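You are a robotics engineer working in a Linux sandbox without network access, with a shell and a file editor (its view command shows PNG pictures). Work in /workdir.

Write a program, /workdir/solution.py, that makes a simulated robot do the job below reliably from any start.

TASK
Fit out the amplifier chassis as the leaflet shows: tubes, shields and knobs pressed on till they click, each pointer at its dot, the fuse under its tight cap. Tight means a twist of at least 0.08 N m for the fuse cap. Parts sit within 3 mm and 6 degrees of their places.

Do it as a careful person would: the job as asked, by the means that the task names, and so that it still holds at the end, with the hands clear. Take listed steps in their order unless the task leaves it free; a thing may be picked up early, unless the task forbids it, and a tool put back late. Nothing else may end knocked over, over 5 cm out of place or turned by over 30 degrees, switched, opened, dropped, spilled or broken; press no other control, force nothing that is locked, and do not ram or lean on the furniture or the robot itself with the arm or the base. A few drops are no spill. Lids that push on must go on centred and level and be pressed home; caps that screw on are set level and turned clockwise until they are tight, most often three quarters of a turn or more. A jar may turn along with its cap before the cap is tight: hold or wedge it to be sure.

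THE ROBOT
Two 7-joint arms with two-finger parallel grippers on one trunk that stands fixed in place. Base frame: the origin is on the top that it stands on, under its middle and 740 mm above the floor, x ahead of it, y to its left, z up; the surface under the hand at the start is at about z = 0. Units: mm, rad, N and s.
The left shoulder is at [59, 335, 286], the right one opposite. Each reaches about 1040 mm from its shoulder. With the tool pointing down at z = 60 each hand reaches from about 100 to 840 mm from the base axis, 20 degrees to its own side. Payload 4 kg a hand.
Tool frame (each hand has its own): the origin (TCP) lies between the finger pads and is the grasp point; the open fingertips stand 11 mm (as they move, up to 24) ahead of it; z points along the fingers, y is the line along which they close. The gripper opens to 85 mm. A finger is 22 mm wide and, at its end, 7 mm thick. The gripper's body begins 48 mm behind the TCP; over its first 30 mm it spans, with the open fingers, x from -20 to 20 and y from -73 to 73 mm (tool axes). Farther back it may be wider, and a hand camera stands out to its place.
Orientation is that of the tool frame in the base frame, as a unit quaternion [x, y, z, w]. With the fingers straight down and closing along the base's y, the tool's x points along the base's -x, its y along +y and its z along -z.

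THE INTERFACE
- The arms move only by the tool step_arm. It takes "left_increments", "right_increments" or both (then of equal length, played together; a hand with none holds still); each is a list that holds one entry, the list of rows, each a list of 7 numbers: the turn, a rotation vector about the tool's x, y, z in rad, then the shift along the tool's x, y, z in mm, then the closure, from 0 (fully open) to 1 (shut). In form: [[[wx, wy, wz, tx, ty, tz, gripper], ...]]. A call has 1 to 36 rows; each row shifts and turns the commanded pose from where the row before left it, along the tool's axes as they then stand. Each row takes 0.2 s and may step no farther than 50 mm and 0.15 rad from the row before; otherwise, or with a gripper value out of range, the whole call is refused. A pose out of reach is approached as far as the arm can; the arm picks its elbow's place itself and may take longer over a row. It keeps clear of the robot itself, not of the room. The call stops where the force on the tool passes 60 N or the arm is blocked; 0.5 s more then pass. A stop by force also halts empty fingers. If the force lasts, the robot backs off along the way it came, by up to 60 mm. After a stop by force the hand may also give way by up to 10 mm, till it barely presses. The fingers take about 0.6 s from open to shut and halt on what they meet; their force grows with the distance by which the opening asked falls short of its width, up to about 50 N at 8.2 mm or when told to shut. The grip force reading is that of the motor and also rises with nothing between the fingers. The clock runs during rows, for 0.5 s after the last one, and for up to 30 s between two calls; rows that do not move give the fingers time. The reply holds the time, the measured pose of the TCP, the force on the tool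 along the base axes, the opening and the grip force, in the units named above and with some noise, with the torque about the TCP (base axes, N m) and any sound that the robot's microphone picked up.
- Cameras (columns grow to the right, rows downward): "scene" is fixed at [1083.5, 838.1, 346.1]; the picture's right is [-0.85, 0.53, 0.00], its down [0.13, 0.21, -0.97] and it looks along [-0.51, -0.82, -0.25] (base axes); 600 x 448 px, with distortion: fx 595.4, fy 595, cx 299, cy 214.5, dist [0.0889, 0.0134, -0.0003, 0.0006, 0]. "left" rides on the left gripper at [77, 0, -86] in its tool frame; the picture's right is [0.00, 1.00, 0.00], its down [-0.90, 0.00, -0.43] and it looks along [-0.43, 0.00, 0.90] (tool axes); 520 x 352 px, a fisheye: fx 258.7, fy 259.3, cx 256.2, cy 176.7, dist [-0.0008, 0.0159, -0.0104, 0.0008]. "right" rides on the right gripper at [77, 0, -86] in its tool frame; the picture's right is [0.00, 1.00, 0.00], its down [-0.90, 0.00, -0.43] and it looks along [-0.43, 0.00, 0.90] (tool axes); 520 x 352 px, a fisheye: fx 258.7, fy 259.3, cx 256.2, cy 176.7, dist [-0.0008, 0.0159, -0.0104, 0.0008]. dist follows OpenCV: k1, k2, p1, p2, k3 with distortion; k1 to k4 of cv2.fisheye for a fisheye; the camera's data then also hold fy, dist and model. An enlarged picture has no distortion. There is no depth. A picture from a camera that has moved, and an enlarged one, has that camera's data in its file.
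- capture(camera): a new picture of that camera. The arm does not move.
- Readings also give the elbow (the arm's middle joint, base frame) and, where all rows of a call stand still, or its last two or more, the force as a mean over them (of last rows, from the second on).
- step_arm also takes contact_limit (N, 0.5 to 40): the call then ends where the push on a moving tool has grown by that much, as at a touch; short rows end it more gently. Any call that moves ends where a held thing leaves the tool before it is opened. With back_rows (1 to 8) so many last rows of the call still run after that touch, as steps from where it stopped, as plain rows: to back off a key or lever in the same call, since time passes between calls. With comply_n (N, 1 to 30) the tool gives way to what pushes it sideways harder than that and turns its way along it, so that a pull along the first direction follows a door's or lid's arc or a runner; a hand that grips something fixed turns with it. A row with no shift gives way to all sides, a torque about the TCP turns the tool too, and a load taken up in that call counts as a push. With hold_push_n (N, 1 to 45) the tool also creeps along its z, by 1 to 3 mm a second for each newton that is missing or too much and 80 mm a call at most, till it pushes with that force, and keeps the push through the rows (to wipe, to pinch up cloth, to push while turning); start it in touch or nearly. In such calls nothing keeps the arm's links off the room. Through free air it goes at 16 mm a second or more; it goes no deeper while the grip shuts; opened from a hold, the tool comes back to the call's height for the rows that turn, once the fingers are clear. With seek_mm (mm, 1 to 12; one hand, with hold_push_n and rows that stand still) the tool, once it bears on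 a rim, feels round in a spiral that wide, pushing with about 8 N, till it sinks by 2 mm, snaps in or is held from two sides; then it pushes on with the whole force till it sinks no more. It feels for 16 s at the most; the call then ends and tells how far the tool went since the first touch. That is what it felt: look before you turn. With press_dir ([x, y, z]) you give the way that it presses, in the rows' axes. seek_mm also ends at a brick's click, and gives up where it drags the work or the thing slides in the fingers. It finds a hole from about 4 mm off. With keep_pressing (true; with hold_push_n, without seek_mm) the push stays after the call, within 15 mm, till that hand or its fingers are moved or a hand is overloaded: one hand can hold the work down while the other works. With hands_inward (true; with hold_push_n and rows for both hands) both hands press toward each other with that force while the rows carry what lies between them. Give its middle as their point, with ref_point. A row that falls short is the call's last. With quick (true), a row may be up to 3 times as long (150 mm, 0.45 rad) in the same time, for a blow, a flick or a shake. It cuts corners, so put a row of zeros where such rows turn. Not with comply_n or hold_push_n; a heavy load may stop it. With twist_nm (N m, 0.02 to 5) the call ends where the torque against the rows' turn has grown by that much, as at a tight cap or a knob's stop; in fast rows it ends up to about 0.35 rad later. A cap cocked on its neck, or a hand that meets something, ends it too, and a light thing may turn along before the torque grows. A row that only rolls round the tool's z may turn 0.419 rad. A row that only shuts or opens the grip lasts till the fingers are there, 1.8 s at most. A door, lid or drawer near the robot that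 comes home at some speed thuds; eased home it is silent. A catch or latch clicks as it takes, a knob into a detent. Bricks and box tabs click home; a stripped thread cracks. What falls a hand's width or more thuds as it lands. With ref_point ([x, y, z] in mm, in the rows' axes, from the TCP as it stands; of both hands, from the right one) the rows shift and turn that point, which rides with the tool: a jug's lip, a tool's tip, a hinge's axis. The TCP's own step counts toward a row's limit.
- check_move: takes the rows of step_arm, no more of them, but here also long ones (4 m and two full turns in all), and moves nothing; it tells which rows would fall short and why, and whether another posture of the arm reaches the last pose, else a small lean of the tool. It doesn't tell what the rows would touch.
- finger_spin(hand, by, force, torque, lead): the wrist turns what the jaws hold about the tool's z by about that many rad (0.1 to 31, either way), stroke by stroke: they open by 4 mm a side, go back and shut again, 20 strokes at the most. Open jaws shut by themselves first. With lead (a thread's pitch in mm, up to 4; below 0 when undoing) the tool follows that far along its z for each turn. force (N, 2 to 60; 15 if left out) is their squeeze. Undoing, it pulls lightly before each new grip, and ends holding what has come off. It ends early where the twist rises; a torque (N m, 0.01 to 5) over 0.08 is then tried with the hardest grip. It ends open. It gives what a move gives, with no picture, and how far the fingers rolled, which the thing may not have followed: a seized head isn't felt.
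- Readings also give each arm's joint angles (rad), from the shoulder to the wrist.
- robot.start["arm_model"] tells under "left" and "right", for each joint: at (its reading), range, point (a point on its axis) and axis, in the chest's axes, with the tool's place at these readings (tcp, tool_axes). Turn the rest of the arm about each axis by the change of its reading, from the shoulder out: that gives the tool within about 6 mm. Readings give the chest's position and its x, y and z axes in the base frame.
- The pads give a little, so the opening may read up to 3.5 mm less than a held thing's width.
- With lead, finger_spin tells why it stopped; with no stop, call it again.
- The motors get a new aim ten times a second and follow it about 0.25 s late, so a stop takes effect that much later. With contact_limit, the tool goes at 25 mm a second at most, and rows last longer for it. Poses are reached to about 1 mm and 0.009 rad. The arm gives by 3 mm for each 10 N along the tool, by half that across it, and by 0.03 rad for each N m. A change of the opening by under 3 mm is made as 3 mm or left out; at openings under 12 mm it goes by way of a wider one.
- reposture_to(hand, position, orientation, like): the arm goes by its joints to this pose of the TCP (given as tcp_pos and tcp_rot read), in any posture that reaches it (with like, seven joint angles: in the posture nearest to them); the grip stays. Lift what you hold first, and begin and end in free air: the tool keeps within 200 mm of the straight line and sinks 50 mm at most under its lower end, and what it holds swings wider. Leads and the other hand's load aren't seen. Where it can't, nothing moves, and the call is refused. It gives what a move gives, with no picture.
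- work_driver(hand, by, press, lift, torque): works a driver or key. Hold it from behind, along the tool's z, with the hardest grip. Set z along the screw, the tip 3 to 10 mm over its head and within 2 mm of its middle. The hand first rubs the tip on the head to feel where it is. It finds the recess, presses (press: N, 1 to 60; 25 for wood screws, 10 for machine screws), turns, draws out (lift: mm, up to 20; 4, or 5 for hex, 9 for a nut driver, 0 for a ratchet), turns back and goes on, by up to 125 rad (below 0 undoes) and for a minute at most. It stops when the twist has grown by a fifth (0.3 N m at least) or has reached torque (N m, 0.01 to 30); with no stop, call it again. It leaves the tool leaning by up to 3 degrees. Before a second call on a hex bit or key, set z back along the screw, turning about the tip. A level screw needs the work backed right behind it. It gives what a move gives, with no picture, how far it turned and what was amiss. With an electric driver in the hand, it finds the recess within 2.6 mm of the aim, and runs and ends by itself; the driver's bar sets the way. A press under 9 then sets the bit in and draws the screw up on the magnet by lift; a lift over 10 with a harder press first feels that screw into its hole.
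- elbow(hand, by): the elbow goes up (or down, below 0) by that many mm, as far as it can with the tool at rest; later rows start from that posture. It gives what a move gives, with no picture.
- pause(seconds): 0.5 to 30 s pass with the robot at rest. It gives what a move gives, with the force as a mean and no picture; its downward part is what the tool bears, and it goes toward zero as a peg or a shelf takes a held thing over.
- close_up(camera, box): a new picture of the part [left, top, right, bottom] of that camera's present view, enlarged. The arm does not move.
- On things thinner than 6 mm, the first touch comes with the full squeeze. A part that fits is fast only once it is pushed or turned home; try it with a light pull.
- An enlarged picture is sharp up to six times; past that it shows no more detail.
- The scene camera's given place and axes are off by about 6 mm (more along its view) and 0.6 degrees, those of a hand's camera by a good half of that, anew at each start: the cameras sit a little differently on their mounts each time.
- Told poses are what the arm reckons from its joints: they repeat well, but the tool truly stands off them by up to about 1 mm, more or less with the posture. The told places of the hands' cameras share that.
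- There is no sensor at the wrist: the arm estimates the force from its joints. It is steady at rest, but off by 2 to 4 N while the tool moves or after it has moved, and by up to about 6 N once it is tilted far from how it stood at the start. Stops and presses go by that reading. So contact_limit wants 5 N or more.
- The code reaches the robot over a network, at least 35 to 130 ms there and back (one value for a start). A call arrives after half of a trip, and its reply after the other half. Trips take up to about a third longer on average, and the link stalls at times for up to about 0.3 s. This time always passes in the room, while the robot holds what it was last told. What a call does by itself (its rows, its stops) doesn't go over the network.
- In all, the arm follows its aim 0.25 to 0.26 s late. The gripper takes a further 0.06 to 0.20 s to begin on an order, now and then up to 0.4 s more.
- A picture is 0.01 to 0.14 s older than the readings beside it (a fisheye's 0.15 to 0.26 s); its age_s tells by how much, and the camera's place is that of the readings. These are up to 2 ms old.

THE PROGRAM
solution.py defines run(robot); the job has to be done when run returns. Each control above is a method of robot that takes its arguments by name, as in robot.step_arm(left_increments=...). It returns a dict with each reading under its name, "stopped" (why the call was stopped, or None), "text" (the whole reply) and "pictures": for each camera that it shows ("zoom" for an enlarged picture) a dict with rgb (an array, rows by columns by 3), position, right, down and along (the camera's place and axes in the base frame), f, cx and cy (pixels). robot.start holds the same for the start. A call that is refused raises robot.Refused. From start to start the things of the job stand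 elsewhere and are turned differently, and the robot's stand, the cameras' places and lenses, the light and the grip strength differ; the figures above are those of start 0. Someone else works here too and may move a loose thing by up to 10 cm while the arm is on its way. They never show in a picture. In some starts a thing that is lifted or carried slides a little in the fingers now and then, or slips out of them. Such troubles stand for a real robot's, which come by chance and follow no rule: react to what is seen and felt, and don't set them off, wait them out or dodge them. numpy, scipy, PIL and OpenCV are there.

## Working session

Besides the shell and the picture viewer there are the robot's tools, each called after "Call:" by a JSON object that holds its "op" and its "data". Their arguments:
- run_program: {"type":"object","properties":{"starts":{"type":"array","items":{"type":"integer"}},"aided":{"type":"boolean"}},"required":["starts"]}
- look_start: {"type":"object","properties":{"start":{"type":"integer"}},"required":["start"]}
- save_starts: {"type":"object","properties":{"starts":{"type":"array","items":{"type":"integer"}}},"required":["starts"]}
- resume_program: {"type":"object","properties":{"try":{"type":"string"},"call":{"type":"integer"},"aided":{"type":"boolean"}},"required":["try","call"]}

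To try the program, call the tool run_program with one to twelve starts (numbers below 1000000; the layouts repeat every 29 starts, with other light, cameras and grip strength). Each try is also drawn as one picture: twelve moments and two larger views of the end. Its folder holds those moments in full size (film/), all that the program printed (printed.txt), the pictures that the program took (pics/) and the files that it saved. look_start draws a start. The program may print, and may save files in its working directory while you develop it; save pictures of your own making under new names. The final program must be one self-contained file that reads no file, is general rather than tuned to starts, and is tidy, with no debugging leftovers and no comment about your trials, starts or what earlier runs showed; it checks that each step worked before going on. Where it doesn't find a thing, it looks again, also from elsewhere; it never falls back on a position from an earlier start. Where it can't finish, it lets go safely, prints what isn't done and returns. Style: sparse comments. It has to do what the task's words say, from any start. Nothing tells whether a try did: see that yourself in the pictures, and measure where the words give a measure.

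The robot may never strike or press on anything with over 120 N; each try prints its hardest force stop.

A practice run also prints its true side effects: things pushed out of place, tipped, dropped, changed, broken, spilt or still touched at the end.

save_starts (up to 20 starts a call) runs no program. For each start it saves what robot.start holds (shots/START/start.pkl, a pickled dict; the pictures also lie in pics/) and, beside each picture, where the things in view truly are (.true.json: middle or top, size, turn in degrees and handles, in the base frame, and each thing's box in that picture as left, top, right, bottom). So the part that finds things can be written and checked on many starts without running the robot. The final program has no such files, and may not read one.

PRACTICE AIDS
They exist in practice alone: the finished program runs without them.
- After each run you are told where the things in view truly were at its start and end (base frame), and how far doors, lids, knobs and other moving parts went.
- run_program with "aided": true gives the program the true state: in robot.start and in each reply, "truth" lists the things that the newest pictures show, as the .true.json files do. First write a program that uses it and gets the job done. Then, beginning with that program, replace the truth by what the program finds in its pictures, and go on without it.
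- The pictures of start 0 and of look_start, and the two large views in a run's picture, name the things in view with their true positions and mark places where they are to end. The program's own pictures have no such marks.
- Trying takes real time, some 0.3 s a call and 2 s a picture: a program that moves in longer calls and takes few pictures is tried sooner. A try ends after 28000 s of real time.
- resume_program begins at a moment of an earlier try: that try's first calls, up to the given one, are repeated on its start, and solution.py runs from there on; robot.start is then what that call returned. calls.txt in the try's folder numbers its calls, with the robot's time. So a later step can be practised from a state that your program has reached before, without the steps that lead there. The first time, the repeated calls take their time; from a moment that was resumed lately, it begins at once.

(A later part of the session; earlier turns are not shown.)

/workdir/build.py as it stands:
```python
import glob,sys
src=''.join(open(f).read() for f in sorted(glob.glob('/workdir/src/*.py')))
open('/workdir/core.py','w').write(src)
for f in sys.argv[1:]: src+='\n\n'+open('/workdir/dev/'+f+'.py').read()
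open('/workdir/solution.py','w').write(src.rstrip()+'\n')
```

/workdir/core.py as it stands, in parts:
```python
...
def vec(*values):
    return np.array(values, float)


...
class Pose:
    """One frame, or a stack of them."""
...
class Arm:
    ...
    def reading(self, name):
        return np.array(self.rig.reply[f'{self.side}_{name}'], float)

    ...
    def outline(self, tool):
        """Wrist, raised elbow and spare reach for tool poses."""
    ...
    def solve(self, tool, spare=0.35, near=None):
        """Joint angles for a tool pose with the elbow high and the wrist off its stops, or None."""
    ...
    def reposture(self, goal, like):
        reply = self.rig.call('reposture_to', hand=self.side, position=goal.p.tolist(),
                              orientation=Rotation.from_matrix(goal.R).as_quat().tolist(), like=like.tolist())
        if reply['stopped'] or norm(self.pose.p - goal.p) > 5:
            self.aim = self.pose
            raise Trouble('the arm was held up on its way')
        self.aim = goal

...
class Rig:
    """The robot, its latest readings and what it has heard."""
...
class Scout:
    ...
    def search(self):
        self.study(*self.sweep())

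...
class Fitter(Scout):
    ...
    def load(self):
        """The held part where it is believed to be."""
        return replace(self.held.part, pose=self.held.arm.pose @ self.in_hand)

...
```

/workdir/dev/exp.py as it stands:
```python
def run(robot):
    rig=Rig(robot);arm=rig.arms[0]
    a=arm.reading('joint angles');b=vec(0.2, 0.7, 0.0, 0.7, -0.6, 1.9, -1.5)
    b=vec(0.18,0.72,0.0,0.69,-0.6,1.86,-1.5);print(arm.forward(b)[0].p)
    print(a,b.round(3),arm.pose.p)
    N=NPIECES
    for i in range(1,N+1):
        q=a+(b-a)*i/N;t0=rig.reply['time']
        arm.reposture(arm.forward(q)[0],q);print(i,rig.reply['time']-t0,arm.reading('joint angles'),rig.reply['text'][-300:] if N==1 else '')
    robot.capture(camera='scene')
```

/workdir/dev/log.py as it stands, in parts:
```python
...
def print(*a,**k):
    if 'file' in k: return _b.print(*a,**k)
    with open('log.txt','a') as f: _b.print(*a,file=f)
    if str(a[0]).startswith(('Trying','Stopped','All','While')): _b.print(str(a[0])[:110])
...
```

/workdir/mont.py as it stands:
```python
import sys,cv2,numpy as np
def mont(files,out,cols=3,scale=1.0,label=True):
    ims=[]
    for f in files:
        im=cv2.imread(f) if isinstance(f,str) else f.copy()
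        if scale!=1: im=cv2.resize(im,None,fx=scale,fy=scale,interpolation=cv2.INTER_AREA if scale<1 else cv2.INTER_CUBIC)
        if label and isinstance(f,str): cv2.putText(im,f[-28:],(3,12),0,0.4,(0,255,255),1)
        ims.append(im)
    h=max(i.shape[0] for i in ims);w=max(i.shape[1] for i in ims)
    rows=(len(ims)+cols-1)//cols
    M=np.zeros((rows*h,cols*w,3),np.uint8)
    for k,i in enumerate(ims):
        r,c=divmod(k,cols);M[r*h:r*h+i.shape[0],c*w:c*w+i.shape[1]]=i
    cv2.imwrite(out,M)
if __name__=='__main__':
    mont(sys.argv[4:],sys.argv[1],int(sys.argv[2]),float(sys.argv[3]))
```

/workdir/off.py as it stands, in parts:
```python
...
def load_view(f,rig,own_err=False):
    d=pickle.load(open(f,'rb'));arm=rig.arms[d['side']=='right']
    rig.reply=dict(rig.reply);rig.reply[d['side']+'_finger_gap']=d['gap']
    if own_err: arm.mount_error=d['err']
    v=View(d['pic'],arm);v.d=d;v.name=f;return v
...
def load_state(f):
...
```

View /workdir/v/m.png

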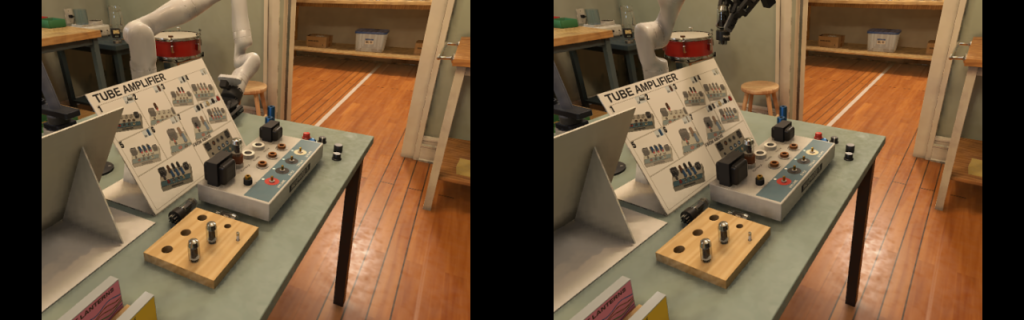

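```bash
cd /workdir && export OMP_NUM_THREADS=1 OPENBLAS_NUM_THREADS=1; python3 - <<'E'
from off import *
d='runs/038_start294'
F=load_state(d+'/s0157.pkl');arm=F.rig.arms[0]
v=load_view(d+'/v043.pkl',F.rig,True);T=v.tool;print(T.p,Rotation.from_matrix(T.R).as_quat().tolist())
q2=arm.solve(T,0.2);print(q2)
T1=Pose(vec(560.8,80.2,419.0),T.R);print(arm.outline(T1)[2]);q1=arm.solve(T1,0.2,q2);print(q1)
open('dev/exp.py','w').write(f'''
def run(robot):
    rig=Rig(robot);arm=rig.arms[0];R=np.array({T.R.tolist()})
    arm.reposture(Pose(vec(560.8,80.2,419.0),R),np.array({q1.tolist()}));print(rig.reply['time'],arm.reading('joint angles'))
    cv2.imwrite('a.png',robot.capture(camera='scene')['pictures']['scene']['rgb'][...,::-1])
    arm.reposture(Pose(vec(647.8,80.2,149.0),R),np.array({q2.tolist()}));print(rig.reply['time'],arm.reading('joint angles'))
    cv2.imwrite('b.png',robot.capture(camera='scene')['pictures']['scene']['rgb'][...,::-1])
''')
E
python3 build.py hooks exp
```

```text
[647.47  81.45 148.57] [0.7913135637951925, 0.553514258706879, -0.21192674144906717, 0.15010618048803454]
[ 0.16  0.98  0.    0.92 -0.53  1.38 -1.24]
26.60289684012678
[ 0.19  0.65  0.01  0.71 -0.54  1.84 -1.53]
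```

Call:
{"op": "resume_program", "data": {"try": "038_start294", "call": 176, "aided": true}}

```text
start 294: the program ran to its end; ended at 334 s after 7 calls; force stops 0; side effects: amp power0 is still touched; picture: runs/041_start294/film.png
truly, at the start (base frame, mm): amplifier chassis middle [700.0, 70.0, 58.0], turned 90.0 degrees; cartridge fuse middle [772.0, -206.0, 22.0], turned 90.0 degrees; rectifier tube middle [665.0, -235.0, 48.0], turned 90.0 degrees; power tube middle [669.0, -369.0, 16.0], turned -13.0 degrees; power tube middle [608.0, -169.0, 16.0], turned 18.0 degrees; preamp tube middle [730.0, -293.0, 41.0], turned 90.0 degrees; preamp tube middle [730.0, -235.0, 41.0], turned 90.0 degrees; preamp tube middle [703.0, -138.0, 11.0], turned 93.0 degrees; tube shield middle [749.0, 295.0, 15.0], turned -62.0 degrees; tube shield middle [572.0, 348.0, 32.0], turned 98.0 degrees; tube shield middle [530.0, 451.0, 32.0], turned 55.0 degrees; fuse cap middle [819.0, 324.0, 12.0], turned 71.0 degrees; red pointer knob middle [695.0, 379.0, 9.0], turned 114.0 degrees; black pointer knob middle [830.0, 274.0, 9.0], turned 82.0 degrees; black pointer knob middle [753.0, 370.0, 9.0], turned -163.0 degrees; cream pointer knob middle [647.0, 295.0, 9.0], turned -117.0 degrees
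truly, at the end (base frame, mm): amplifier chassis middle [700.0, 70.0, 58.0], turned 90.0 degrees; cartridge fuse middle [772.0, -206.0, 22.0], turned 90.0 degrees; rectifier tube middle [644.0, 10.0, 95.0], turned 140.0 degrees; power tube middle [644.0, 70.0, 139.0], turned 79.0 degrees; power tube middle [608.0, -169.0, 16.0], turned 18.0 degrees; preamp tube middle [730.0, -293.0, 41.0], turned 90.0 degrees; preamp tube middle [730.0, -235.0, 41.0], turned 90.0 degrees; preamp tube middle [703.0, -138.0, 11.0], turned 93.0 degrees; tube shield middle [749.0, 295.0, 15.0], turned -62.0 degrees; tube shield middle [572.0, 348.0, 32.0], turned 98.0 degrees; tube shield middle [530.0, 451.0, 32.0], turned 55.0 degrees; fuse cap middle [819.0, 324.0, 12.0], turned 71.0 degrees; red pointer knob middle [695.0, 379.0, 9.0], turned 114.0 degrees; black pointer knob middle [830.0, 274.0, 9.0], turned 82.0 degrees; black pointer knob middle [753.0, 370.0, 9.0], turned -163.0 degrees; cream pointer knob middle [647.0, 295.0, 9.0], turned -117.0 degrees
331.9 [ 0.176  0.649 -0.017  0.709 -0.529  1.827 -1.534]
334.3 [ 0.155  0.988 -0.009  0.911 -0.517  1.377 -1.246]
```

```bash
cd /workdir; python3 - <<'E'
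import cv2,glob
from mont import mont
mont([cv2.imread('runs/041_start294/a.png'),cv2.imread('runs/041_start294/b.png')],'v/m.png',2,0.8)
E
sed -n 170,182p runs/038_start294/calls.txt; cat runs/041_start294/calls.txt | tail; ls runs/038_start294 | grep -v '^[vs][0-9]'
```

```text
170 308.4 s reposture_to
171 309.2 s step_arm
172 309.4 s close_up
173 312.0 s step_arm
174 313.0 s step_arm
175 314.2 s step_arm
176 317.2 s step_arm
177 330.9 s reposture_to
178 333.2 s reposture_to
179 334.1 s step_arm
180 334.2 s close_up
181 335.7 s step_arm
182 336.7 s step_arm
174 313.0 s step_arm
175 314.2 s step_arm
176 317.2 s step_arm
177 318.4 s pause
178 318.5 s capture
179 318.6 s capture
180 331.9 s reposture_to
181 332.0 s capture
182 334.3 s reposture_to
183 334.4 s capture
calls.txt
film
film.png
log.txt
moves.txt
pics
printed.txt
solution.py
```

View /workdir/v/m.png

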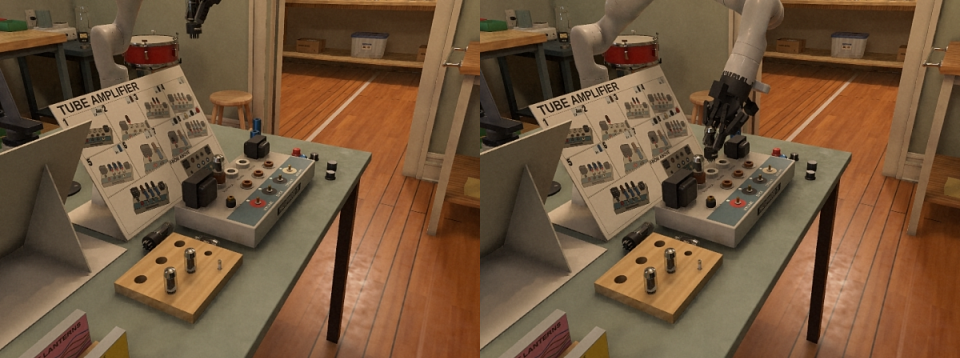

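```bash
cd /workdir && export OMP_NUM_THREADS=1 OPENBLAS_NUM_THREADS=1; cat > t59.py <<'E'
from off import *
import re
for d in sorted(glob.glob('runs/0[23]*_start*')):
    fs=sorted(glob.glob(d+'/film/*.png'))
    if len(fs)<12 or int(fs[0].split('_')[-1][:-5])>0 or int(fs[-1].split('_')[-1][:-5])<500: continue
    a,b=[cv2.cvtColor(cv2.imread(f),cv2.COLOR_BGR2GRAY).astype('f4') for f in (fs[0],fs[-1])]
    diff=np.abs(cv2.GaussianBlur(a,(0,0),1)-cv2.GaussianBlur(b,(0,0),1))
    bright=(a>120)|(b>120)
    try: log=open(d+'/log.txt').read()
    except: log=open(d+'/printed.txt').read()
    print(d[5:],int(((diff>25)&bright).sum()),'moved' if re.search('been moved|not where',log) else '')
E
python3 t59.py | column -c 160
```

```text
bash: column: command not found
Exception ignored on flushing sys.stdout:
BrokenPipeError: [Errno 32] Broken pipe
```

```bash
cd /workdir && export OMP_NUM_THREADS=1 OPENBLAS_NUM_THREADS=1; python3 t59.py | paste - - - -
```

```text
032_start0 20943 moved	032_start19 4932 moved	032_start24 16392 moved	033_start33 13810 moved
033_start35 4613 	034_start23 13353 moved	034_start24 7156 moved	034_start25 9616 
034_start33 7332 moved	038_start294 30050 	038_start297 12866 moved	038_start305 37896 moved
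038_start315 10428 			
```

```bash
cd /workdir && export OMP_NUM_THREADS=1 OPENBLAS_NUM_THREADS=1; ls runs | tr '\n' ' ' | cut -c1-1500; cat > t59.py <<'E'
from off import *
import re
ims=[]
for d in sorted(glob.glob('runs/0[23]*_start*')):
    fs=sorted(glob.glob(d+'/film/*.png'))
    if len(fs)<12 or int(fs[0].split('_')[-1][:-5])>0 or int(fs[-1].split('_')[-1][:-5])<500: continue
    a,b=[cv2.cvtColor(cv2.imread(f),cv2.COLOR_BGR2GRAY)[:,52:-52] for f in (fs[0],fs[-1])]
    im=np.dstack([a,a,b]).copy();cv2.putText(im,d[5:],(5,25),0,.9,(0,255,255),2);ims.append(im)
mont(ims,'v/m.png',5,0.55)
E
python3 t59.py
```

```text
002_start1 004_start8 005_start0 006_start0 007_start0 008_start0 009_start0 010_start0 011_start0 011_start28 012_start0 012_start1 012_start10 012_start11 012_start2 012_start3 012_start4 012_start5 012_start6 012_start7 012_start8 012_start9 013_start12 013_start13 013_start14 013_start15 013_start16 013_start17 013_start18 013_start19 013_start20 014_start21 014_start22 014_start23 014_start24 014_start25 014_start26 014_start27 014_start28 015_start0 016_start0 017_start0 018_start0 019_start0 020_start0 021_start0 022_start0 022_start23 022_start28 023_start9 024_start9 025_start9 026_start9 027_start0 027_start1 027_start2 027_start3 028_start0 028_start1 028_start2 028_start3 028_start4 028_start5 029_start10 029_start11 029_start12 029_start3 029_start4 029_start6 029_start7 029_start8 030_start13 030_start14 030_start15 030_start16 030_start17 030_start18 030_start19 030_start20 031_start21 031_start22 031_start23 031_start24 031_start25 031_start26 031_start27 031_start28 032_start0 032_start19 032_start24 033_start33 033_start35 034_start23 034_start24 034_start25 034_start33 035_start33 036_start33 037_start1 037_start13 037_start2 037_start21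 037_start27 037_start6 038_start294 038_start297 038_start305 038_start315 039_start294 040_start294 041_start294 
```

View /workdir/v/m.png

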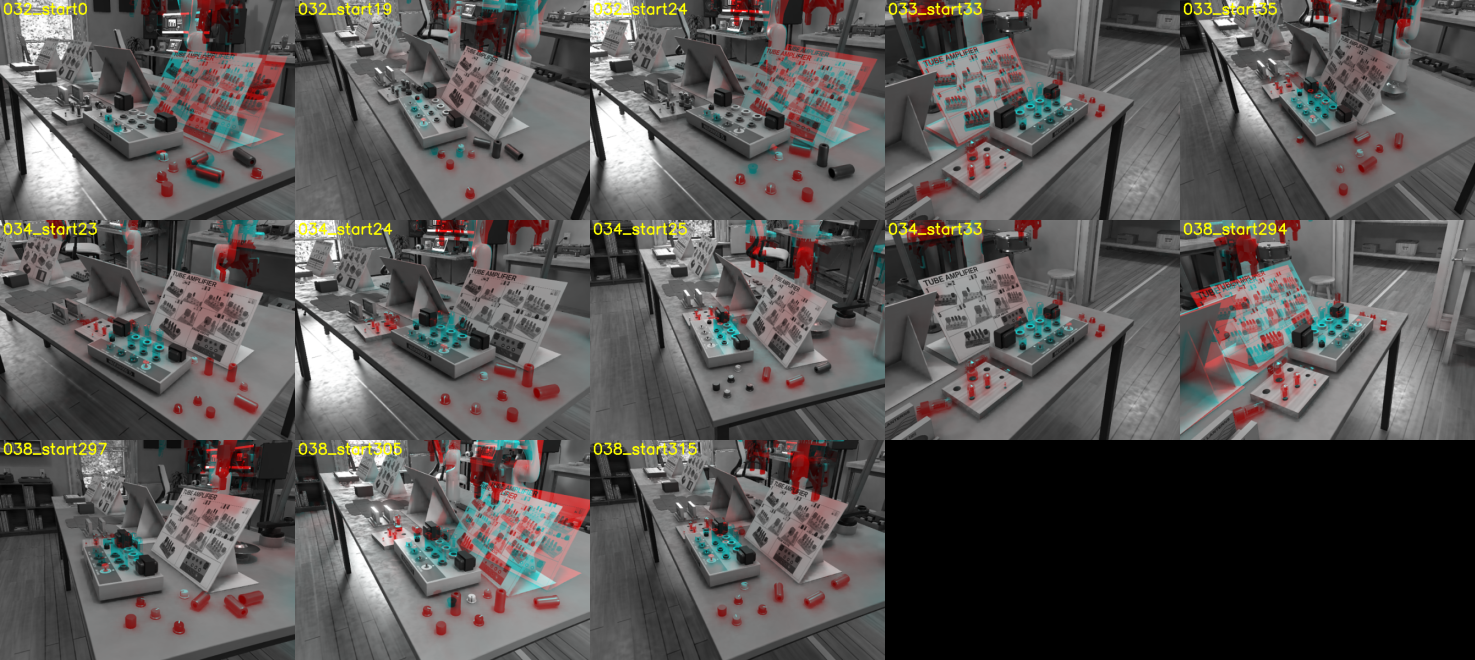

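```bash
cd /workdir && export OMP_NUM_THREADS=1 OPENBLAS_NUM_THREADS=1; python3 - <<'E'
from off import *
for d in ('032_start0','032_start24','038_start305'):
    last=None;print(d)
    for f in sorted(glob.glob(f'runs/{d}/s[0-9]*.pkl')):
        s=pickle.load(open(f,'rb'));L=sorted([(round(p[1]),round(p[0]),round(Pose(p,R).yaw)) for p,R in s['leaflets']])
        if L!=last: print('  ',f[-8:],L)
        last=L
ims=[]
for d in ('032_start0','032_start24','038_start305'):
    fs=sorted(glob.glob(f'runs/{d}/film/*.png'))
    for f,g in zip(fs[2:],fs[3:]):
        a,b=[cv2.cvtColor(cv2.imread(x),cv2.COLOR_BGR2GRAY)[:300,300:-52] for x in (f,g)]
        im=np.dstack([a,a,b]).copy();cv2.putText(im,g.split('_')[-1][:-4],(5,25),0,.9,(0,255,255),2);ims.append(im)
mont(ims,'v/m.png',9,0.55)
E
```

```text
032_start0
   0090.pkl [(-479, 421, 0), (81, 404, 180)]
   0164.pkl [(-479, 421, 0), (80, 405, 180)]
   0208.pkl [(-479, 422, 0), (80, 404, 180)]
   0269.pkl [(-479, 421, 0)]
   0345.pkl [(-479, 421, 0), (71, 375, -178)]
   0436.pkl [(-479, 422, 0)]
   0549.pkl [(-479, 421, 0)]
   0616.pkl [(-479, 421, 0), (72, 375, -178)]
   0677.pkl [(-480, 422, 0)]
   0743.pkl [(-480, 421, 0)]
   0834.pkl [(-479, 421, 0), (72, 375, -177)]
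   0901.pkl [(-479, 421, 0)]
   1101.pkl [(-479, 421, 0), (94, 319, -174)]
   1286.pkl [(-478, 421, 0), (93, 318, -174)]
   1337.pkl [(-479, 421, 0), (94, 319, -174)]
   1388.pkl [(-480, 421, 0), (94, 318, -174)]
   1442.pkl [(-478, 421, 0), (93, 318, -174)]
   1497.pkl [(-479, 421, 0), (94, 319, -174)]
   1550.pkl [(-480, 421, 0), (95, 318, -174)]
   1615.pkl [(-479, 421, 0), (94, 318, -174)]
032_start24
   0090.pkl [(-479, 424, 0), (92, 408, 180)]
   0162.pkl [(-480, 424, 0), (91, 408, 179)]
   0224.pkl [(-480, 425, 0), (91, 408, 180)]
   0319.pkl [(-480, 425, 1)]
   0434.pkl [(-480, 424, 0), (95, 380, 173)]
   0907.pkl [(-481, 425, 0)]
   1112.pkl [(-480, 424, 0), (94, 303, 174)]
   1226.pkl [(-480, 425, 0), (92, 303, 174)]
   1295.pkl [(-481, 425, 0), (92, 303, 174)]
038_start305
   0068.pkl [(-28, 373, 0), (550, 360, 178)]
   0697.pkl [(-30, 373, 0), (550, 362, 177)]
   0745.pkl [(-29, 373, 0), (550, 362, 178)]
   0794.pkl [(-28, 373, 0)]
   0842.pkl [(-29, 373, 0), (550, 362, 178)]
   0891.pkl [(-29, 374, 0), (550, 361, 177)]
   0940.pkl [(-29, 372, 0), (443, 245, -93)]
   0988.pkl [(-28, 373, 0), (550, 362, 178)]
   1037.pkl [(-28, 373, 0), (550, 360, 177)]
   1085.pkl [(-29, 373, 0), (440, 244, -92)]
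   1133.pkl [(-28, 372, 0)]
   1182.pkl [(-28, 373, 0), (550, 361, 178)]
   1230.pkl [(-29, 373, 0), (443, 245, 87)]
```

View /workdir/v/m.png

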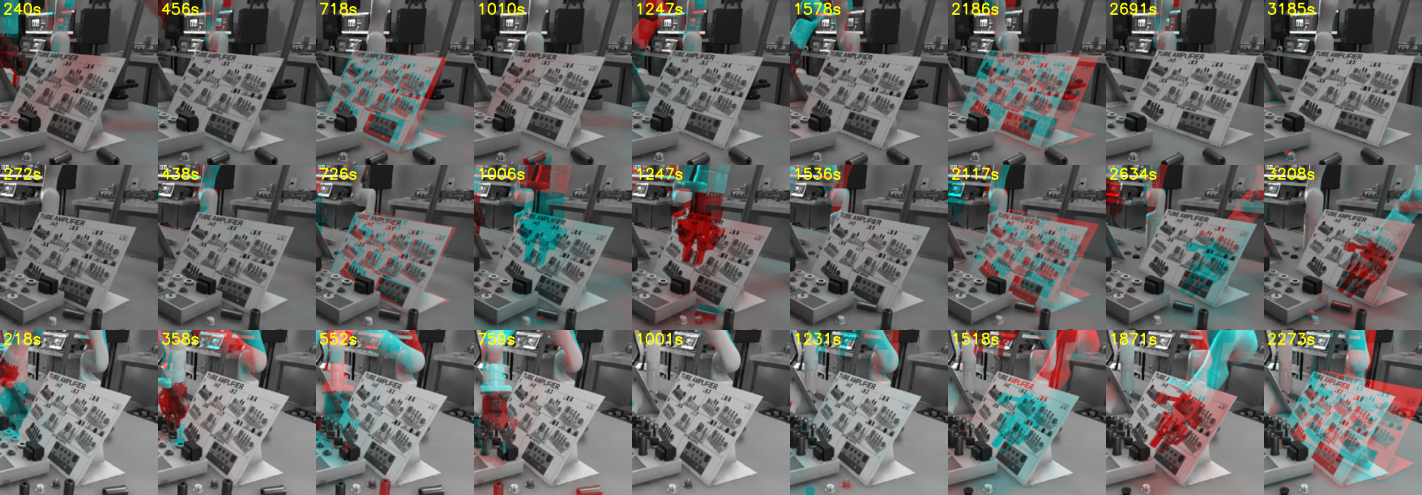

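```bash
cd /workdir && export OMP_NUM_THREADS=1 OPENBLAS_NUM_THREADS=1; python3 - <<'E'
s=open('dev/exp.py').read()
R=s.split('R=np.array(')[1].split(')\n')[0]
open('dev/exp.py','w').write(f'''
def run(robot):
    rig=Rig(robot);arm=rig.arms[0];R=np.array({R})
    a,A=arm.reading('joint angles'),arm.pose;rng=np.random.default_rng(1)
    grey=lambda:cv2.GaussianBlur(robot.capture(camera='scene')['pictures']['scene']['rgb'][120:260,80:220].mean(2),(0,0),1)
    g0=grey()
    for i in range(7):
        T=Pose(vec(560.8,80.2,419.0)+rng.normal(size=3)*i*.5,R@Rotation.from_rotvec(rng.normal(size=3)*.006).as_matrix());q=arm.solve(T,0.2,vec(0.19,0.65,0.01,0.71,-0.54,1.84,-1.53))
        for P,like in ((T,q),(A,a)):
            t=robot.pause(seconds=.5)['time'];d=np.abs(like-arm.reading('joint angles')).max()
            try: arm.reposture(P,like)
            except Trouble as e: print(e);break
            print(i,round(rig.reply['time']-t,1),round(d/.35,1),arm.gap)
        print('  diff',np.abs(grey()-g0).mean().round(1))
''')
E
python3 build.py hooks exp
```

```text
(no output)
```

Call:
{"op": "resume_program", "data": {"try": "038_start294", "call": 176, "aided": true}}

```text
start 294: the program ran to its end; ended at 441 s after 35 calls; force stops 1, the hardest at 67 N; side effects: tape mailer was pushed out of place; pickup leaflet was pushed out of place; amp power0 is still touched; picture: runs/042_start294/film.png
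truly, at the start (base frame, mm): amplifier chassis middle [700.0, 70.0, 58.0], turned 90.0 degrees; cartridge fuse middle [772.0, -206.0, 22.0], turned 90.0 degrees; rectifier tube middle [665.0, -235.0, 48.0], turned 90.0 degrees; power tube middle [669.0, -369.0, 16.0], turned -13.0 degrees; power tube middle [608.0, -169.0, 16.0], turned 18.0 degrees; preamp tube middle [730.0, -293.0, 41.0], turned 90.0 degrees; preamp tube middle [730.0, -235.0, 41.0], turned 90.0 degrees; preamp tube middle [703.0, -138.0, 11.0], turned 93.0 degrees; tube shield middle [749.0, 295.0, 15.0], turned -62.0 degrees; tube shield middle [572.0, 348.0, 32.0], turned 98.0 degrees; tube shield middle [530.0, 451.0, 32.0], turned 55.0 degrees; fuse cap middle [819.0, 324.0, 12.0], turned 71.0 degrees; red pointer knob middle [695.0, 379.0, 9.0], turned 114.0 degrees; black pointer knob middle [830.0, 274.0, 9.0], turned 82.0 degrees; black pointer knob middle [753.0, 370.0, 9.0], turned -163.0 degrees; cream pointer knob middle [647.0, 295.0, 9.0], turned -117.0 degrees
truly, at the end (base frame, mm): amplifier chassis middle [700.0, 70.0, 58.0], turned 90.0 degrees; cartridge fuse middle [772.0, -206.0, 22.0], turned 90.0 degrees; rectifier tube middle [644.0, 10.0, 95.0], turned 140.0 degrees; power tube middle [392.0, 307.0, 57.0], turned 36.0 degrees; power tube middle [608.0, -169.0, 16.0], turned 17.0 degrees; preamp tube middle [730.0, -293.0, 41.0], turned 90.0 degrees; preamp tube middle [730.0, -235.0, 41.0], turned 90.0 degrees; preamp tube middle [703.0, -138.0, 11.0], turned 93.0 degrees; tube shield middle [749.0, 295.0, 15.0], turned -62.0 degrees; tube shield middle [572.0, 348.0, 32.0], turned 98.0 degrees; tube shield middle [530.0, 451.0, 32.0], turned 55.0 degrees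; fuse cap middle [819.0, 324.0, 12.0], turned 71.0 degrees; red pointer knob middle [695.0, 379.0, 9.0], turned 114.0 degrees; black pointer knob middle [830.0, 274.0, 9.0], turned 82.0 degrees; black pointer knob middle [753.0, 370.0, 9.0], turned -163.0 degrees; cream pointer knob middle [647.0, 295.0, 9.0], turned -117.0 degrees
0 13.3 12.1 28.5
0 13.3 12.1 28.5
  diff 0.9
  call 3 ['stops so far: 1, the hardest at 67 N', 'stopped (left hand): the force on the tool passed its limit at 67 N (t']
the arm was held up on its way
  diff 35.3
  call 4 ['stops so far: 1, the hardest at 67 N']
2 6.7 5.8 28.5
  REFUSED 4 [390. 321.  76.] [-1.03  1.02 -0.43  2.02 -0.64  0.93  2.71] [0.188, 0.653, 0.014, 0.705, -0.548, 1.843, -1.531] reposture_to was refused: it found no way there; nothing moved
reposture_to was refused: it found no way there; nothing moved
  diff 37.5
  call 5 ['stops so far: 1, the hardest at 67 N']
3 0.9 0.0 28.5
  call 6 ['stops so far: 1, the hardest at 67 N']
3 12.9 12.1 28.5
  diff 36.4
  call 7 ['stops so far: 1, the hardest at 67 N']
4 12.9 12.0 28.5
  call 8 ['stops so far: 1, the hardest at 67 N']
4 13.2 12.1 28.5
  diff 36.4
  call 9 ['stops so far: 1, the hardest at 67 N']
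5 13.4 12.1 28.5
  call 10 ['stops so far: 1, the hardest at 67 N']
5 13.1 12.2 28.5
  diff 36.4
  REFUSED 10 [559.  75. 420.] [ 0.19  0.65  0.01  0.71 -0.55  1.83 -1.54] [-1.051, 1.026, -0.459, 2.011, -0.62, 0.923, 2.684] reposture_to was refused: it found no way there; nothing moved
reposture_to was refused: it found no way there; nothing moved
  diff 36.4
```

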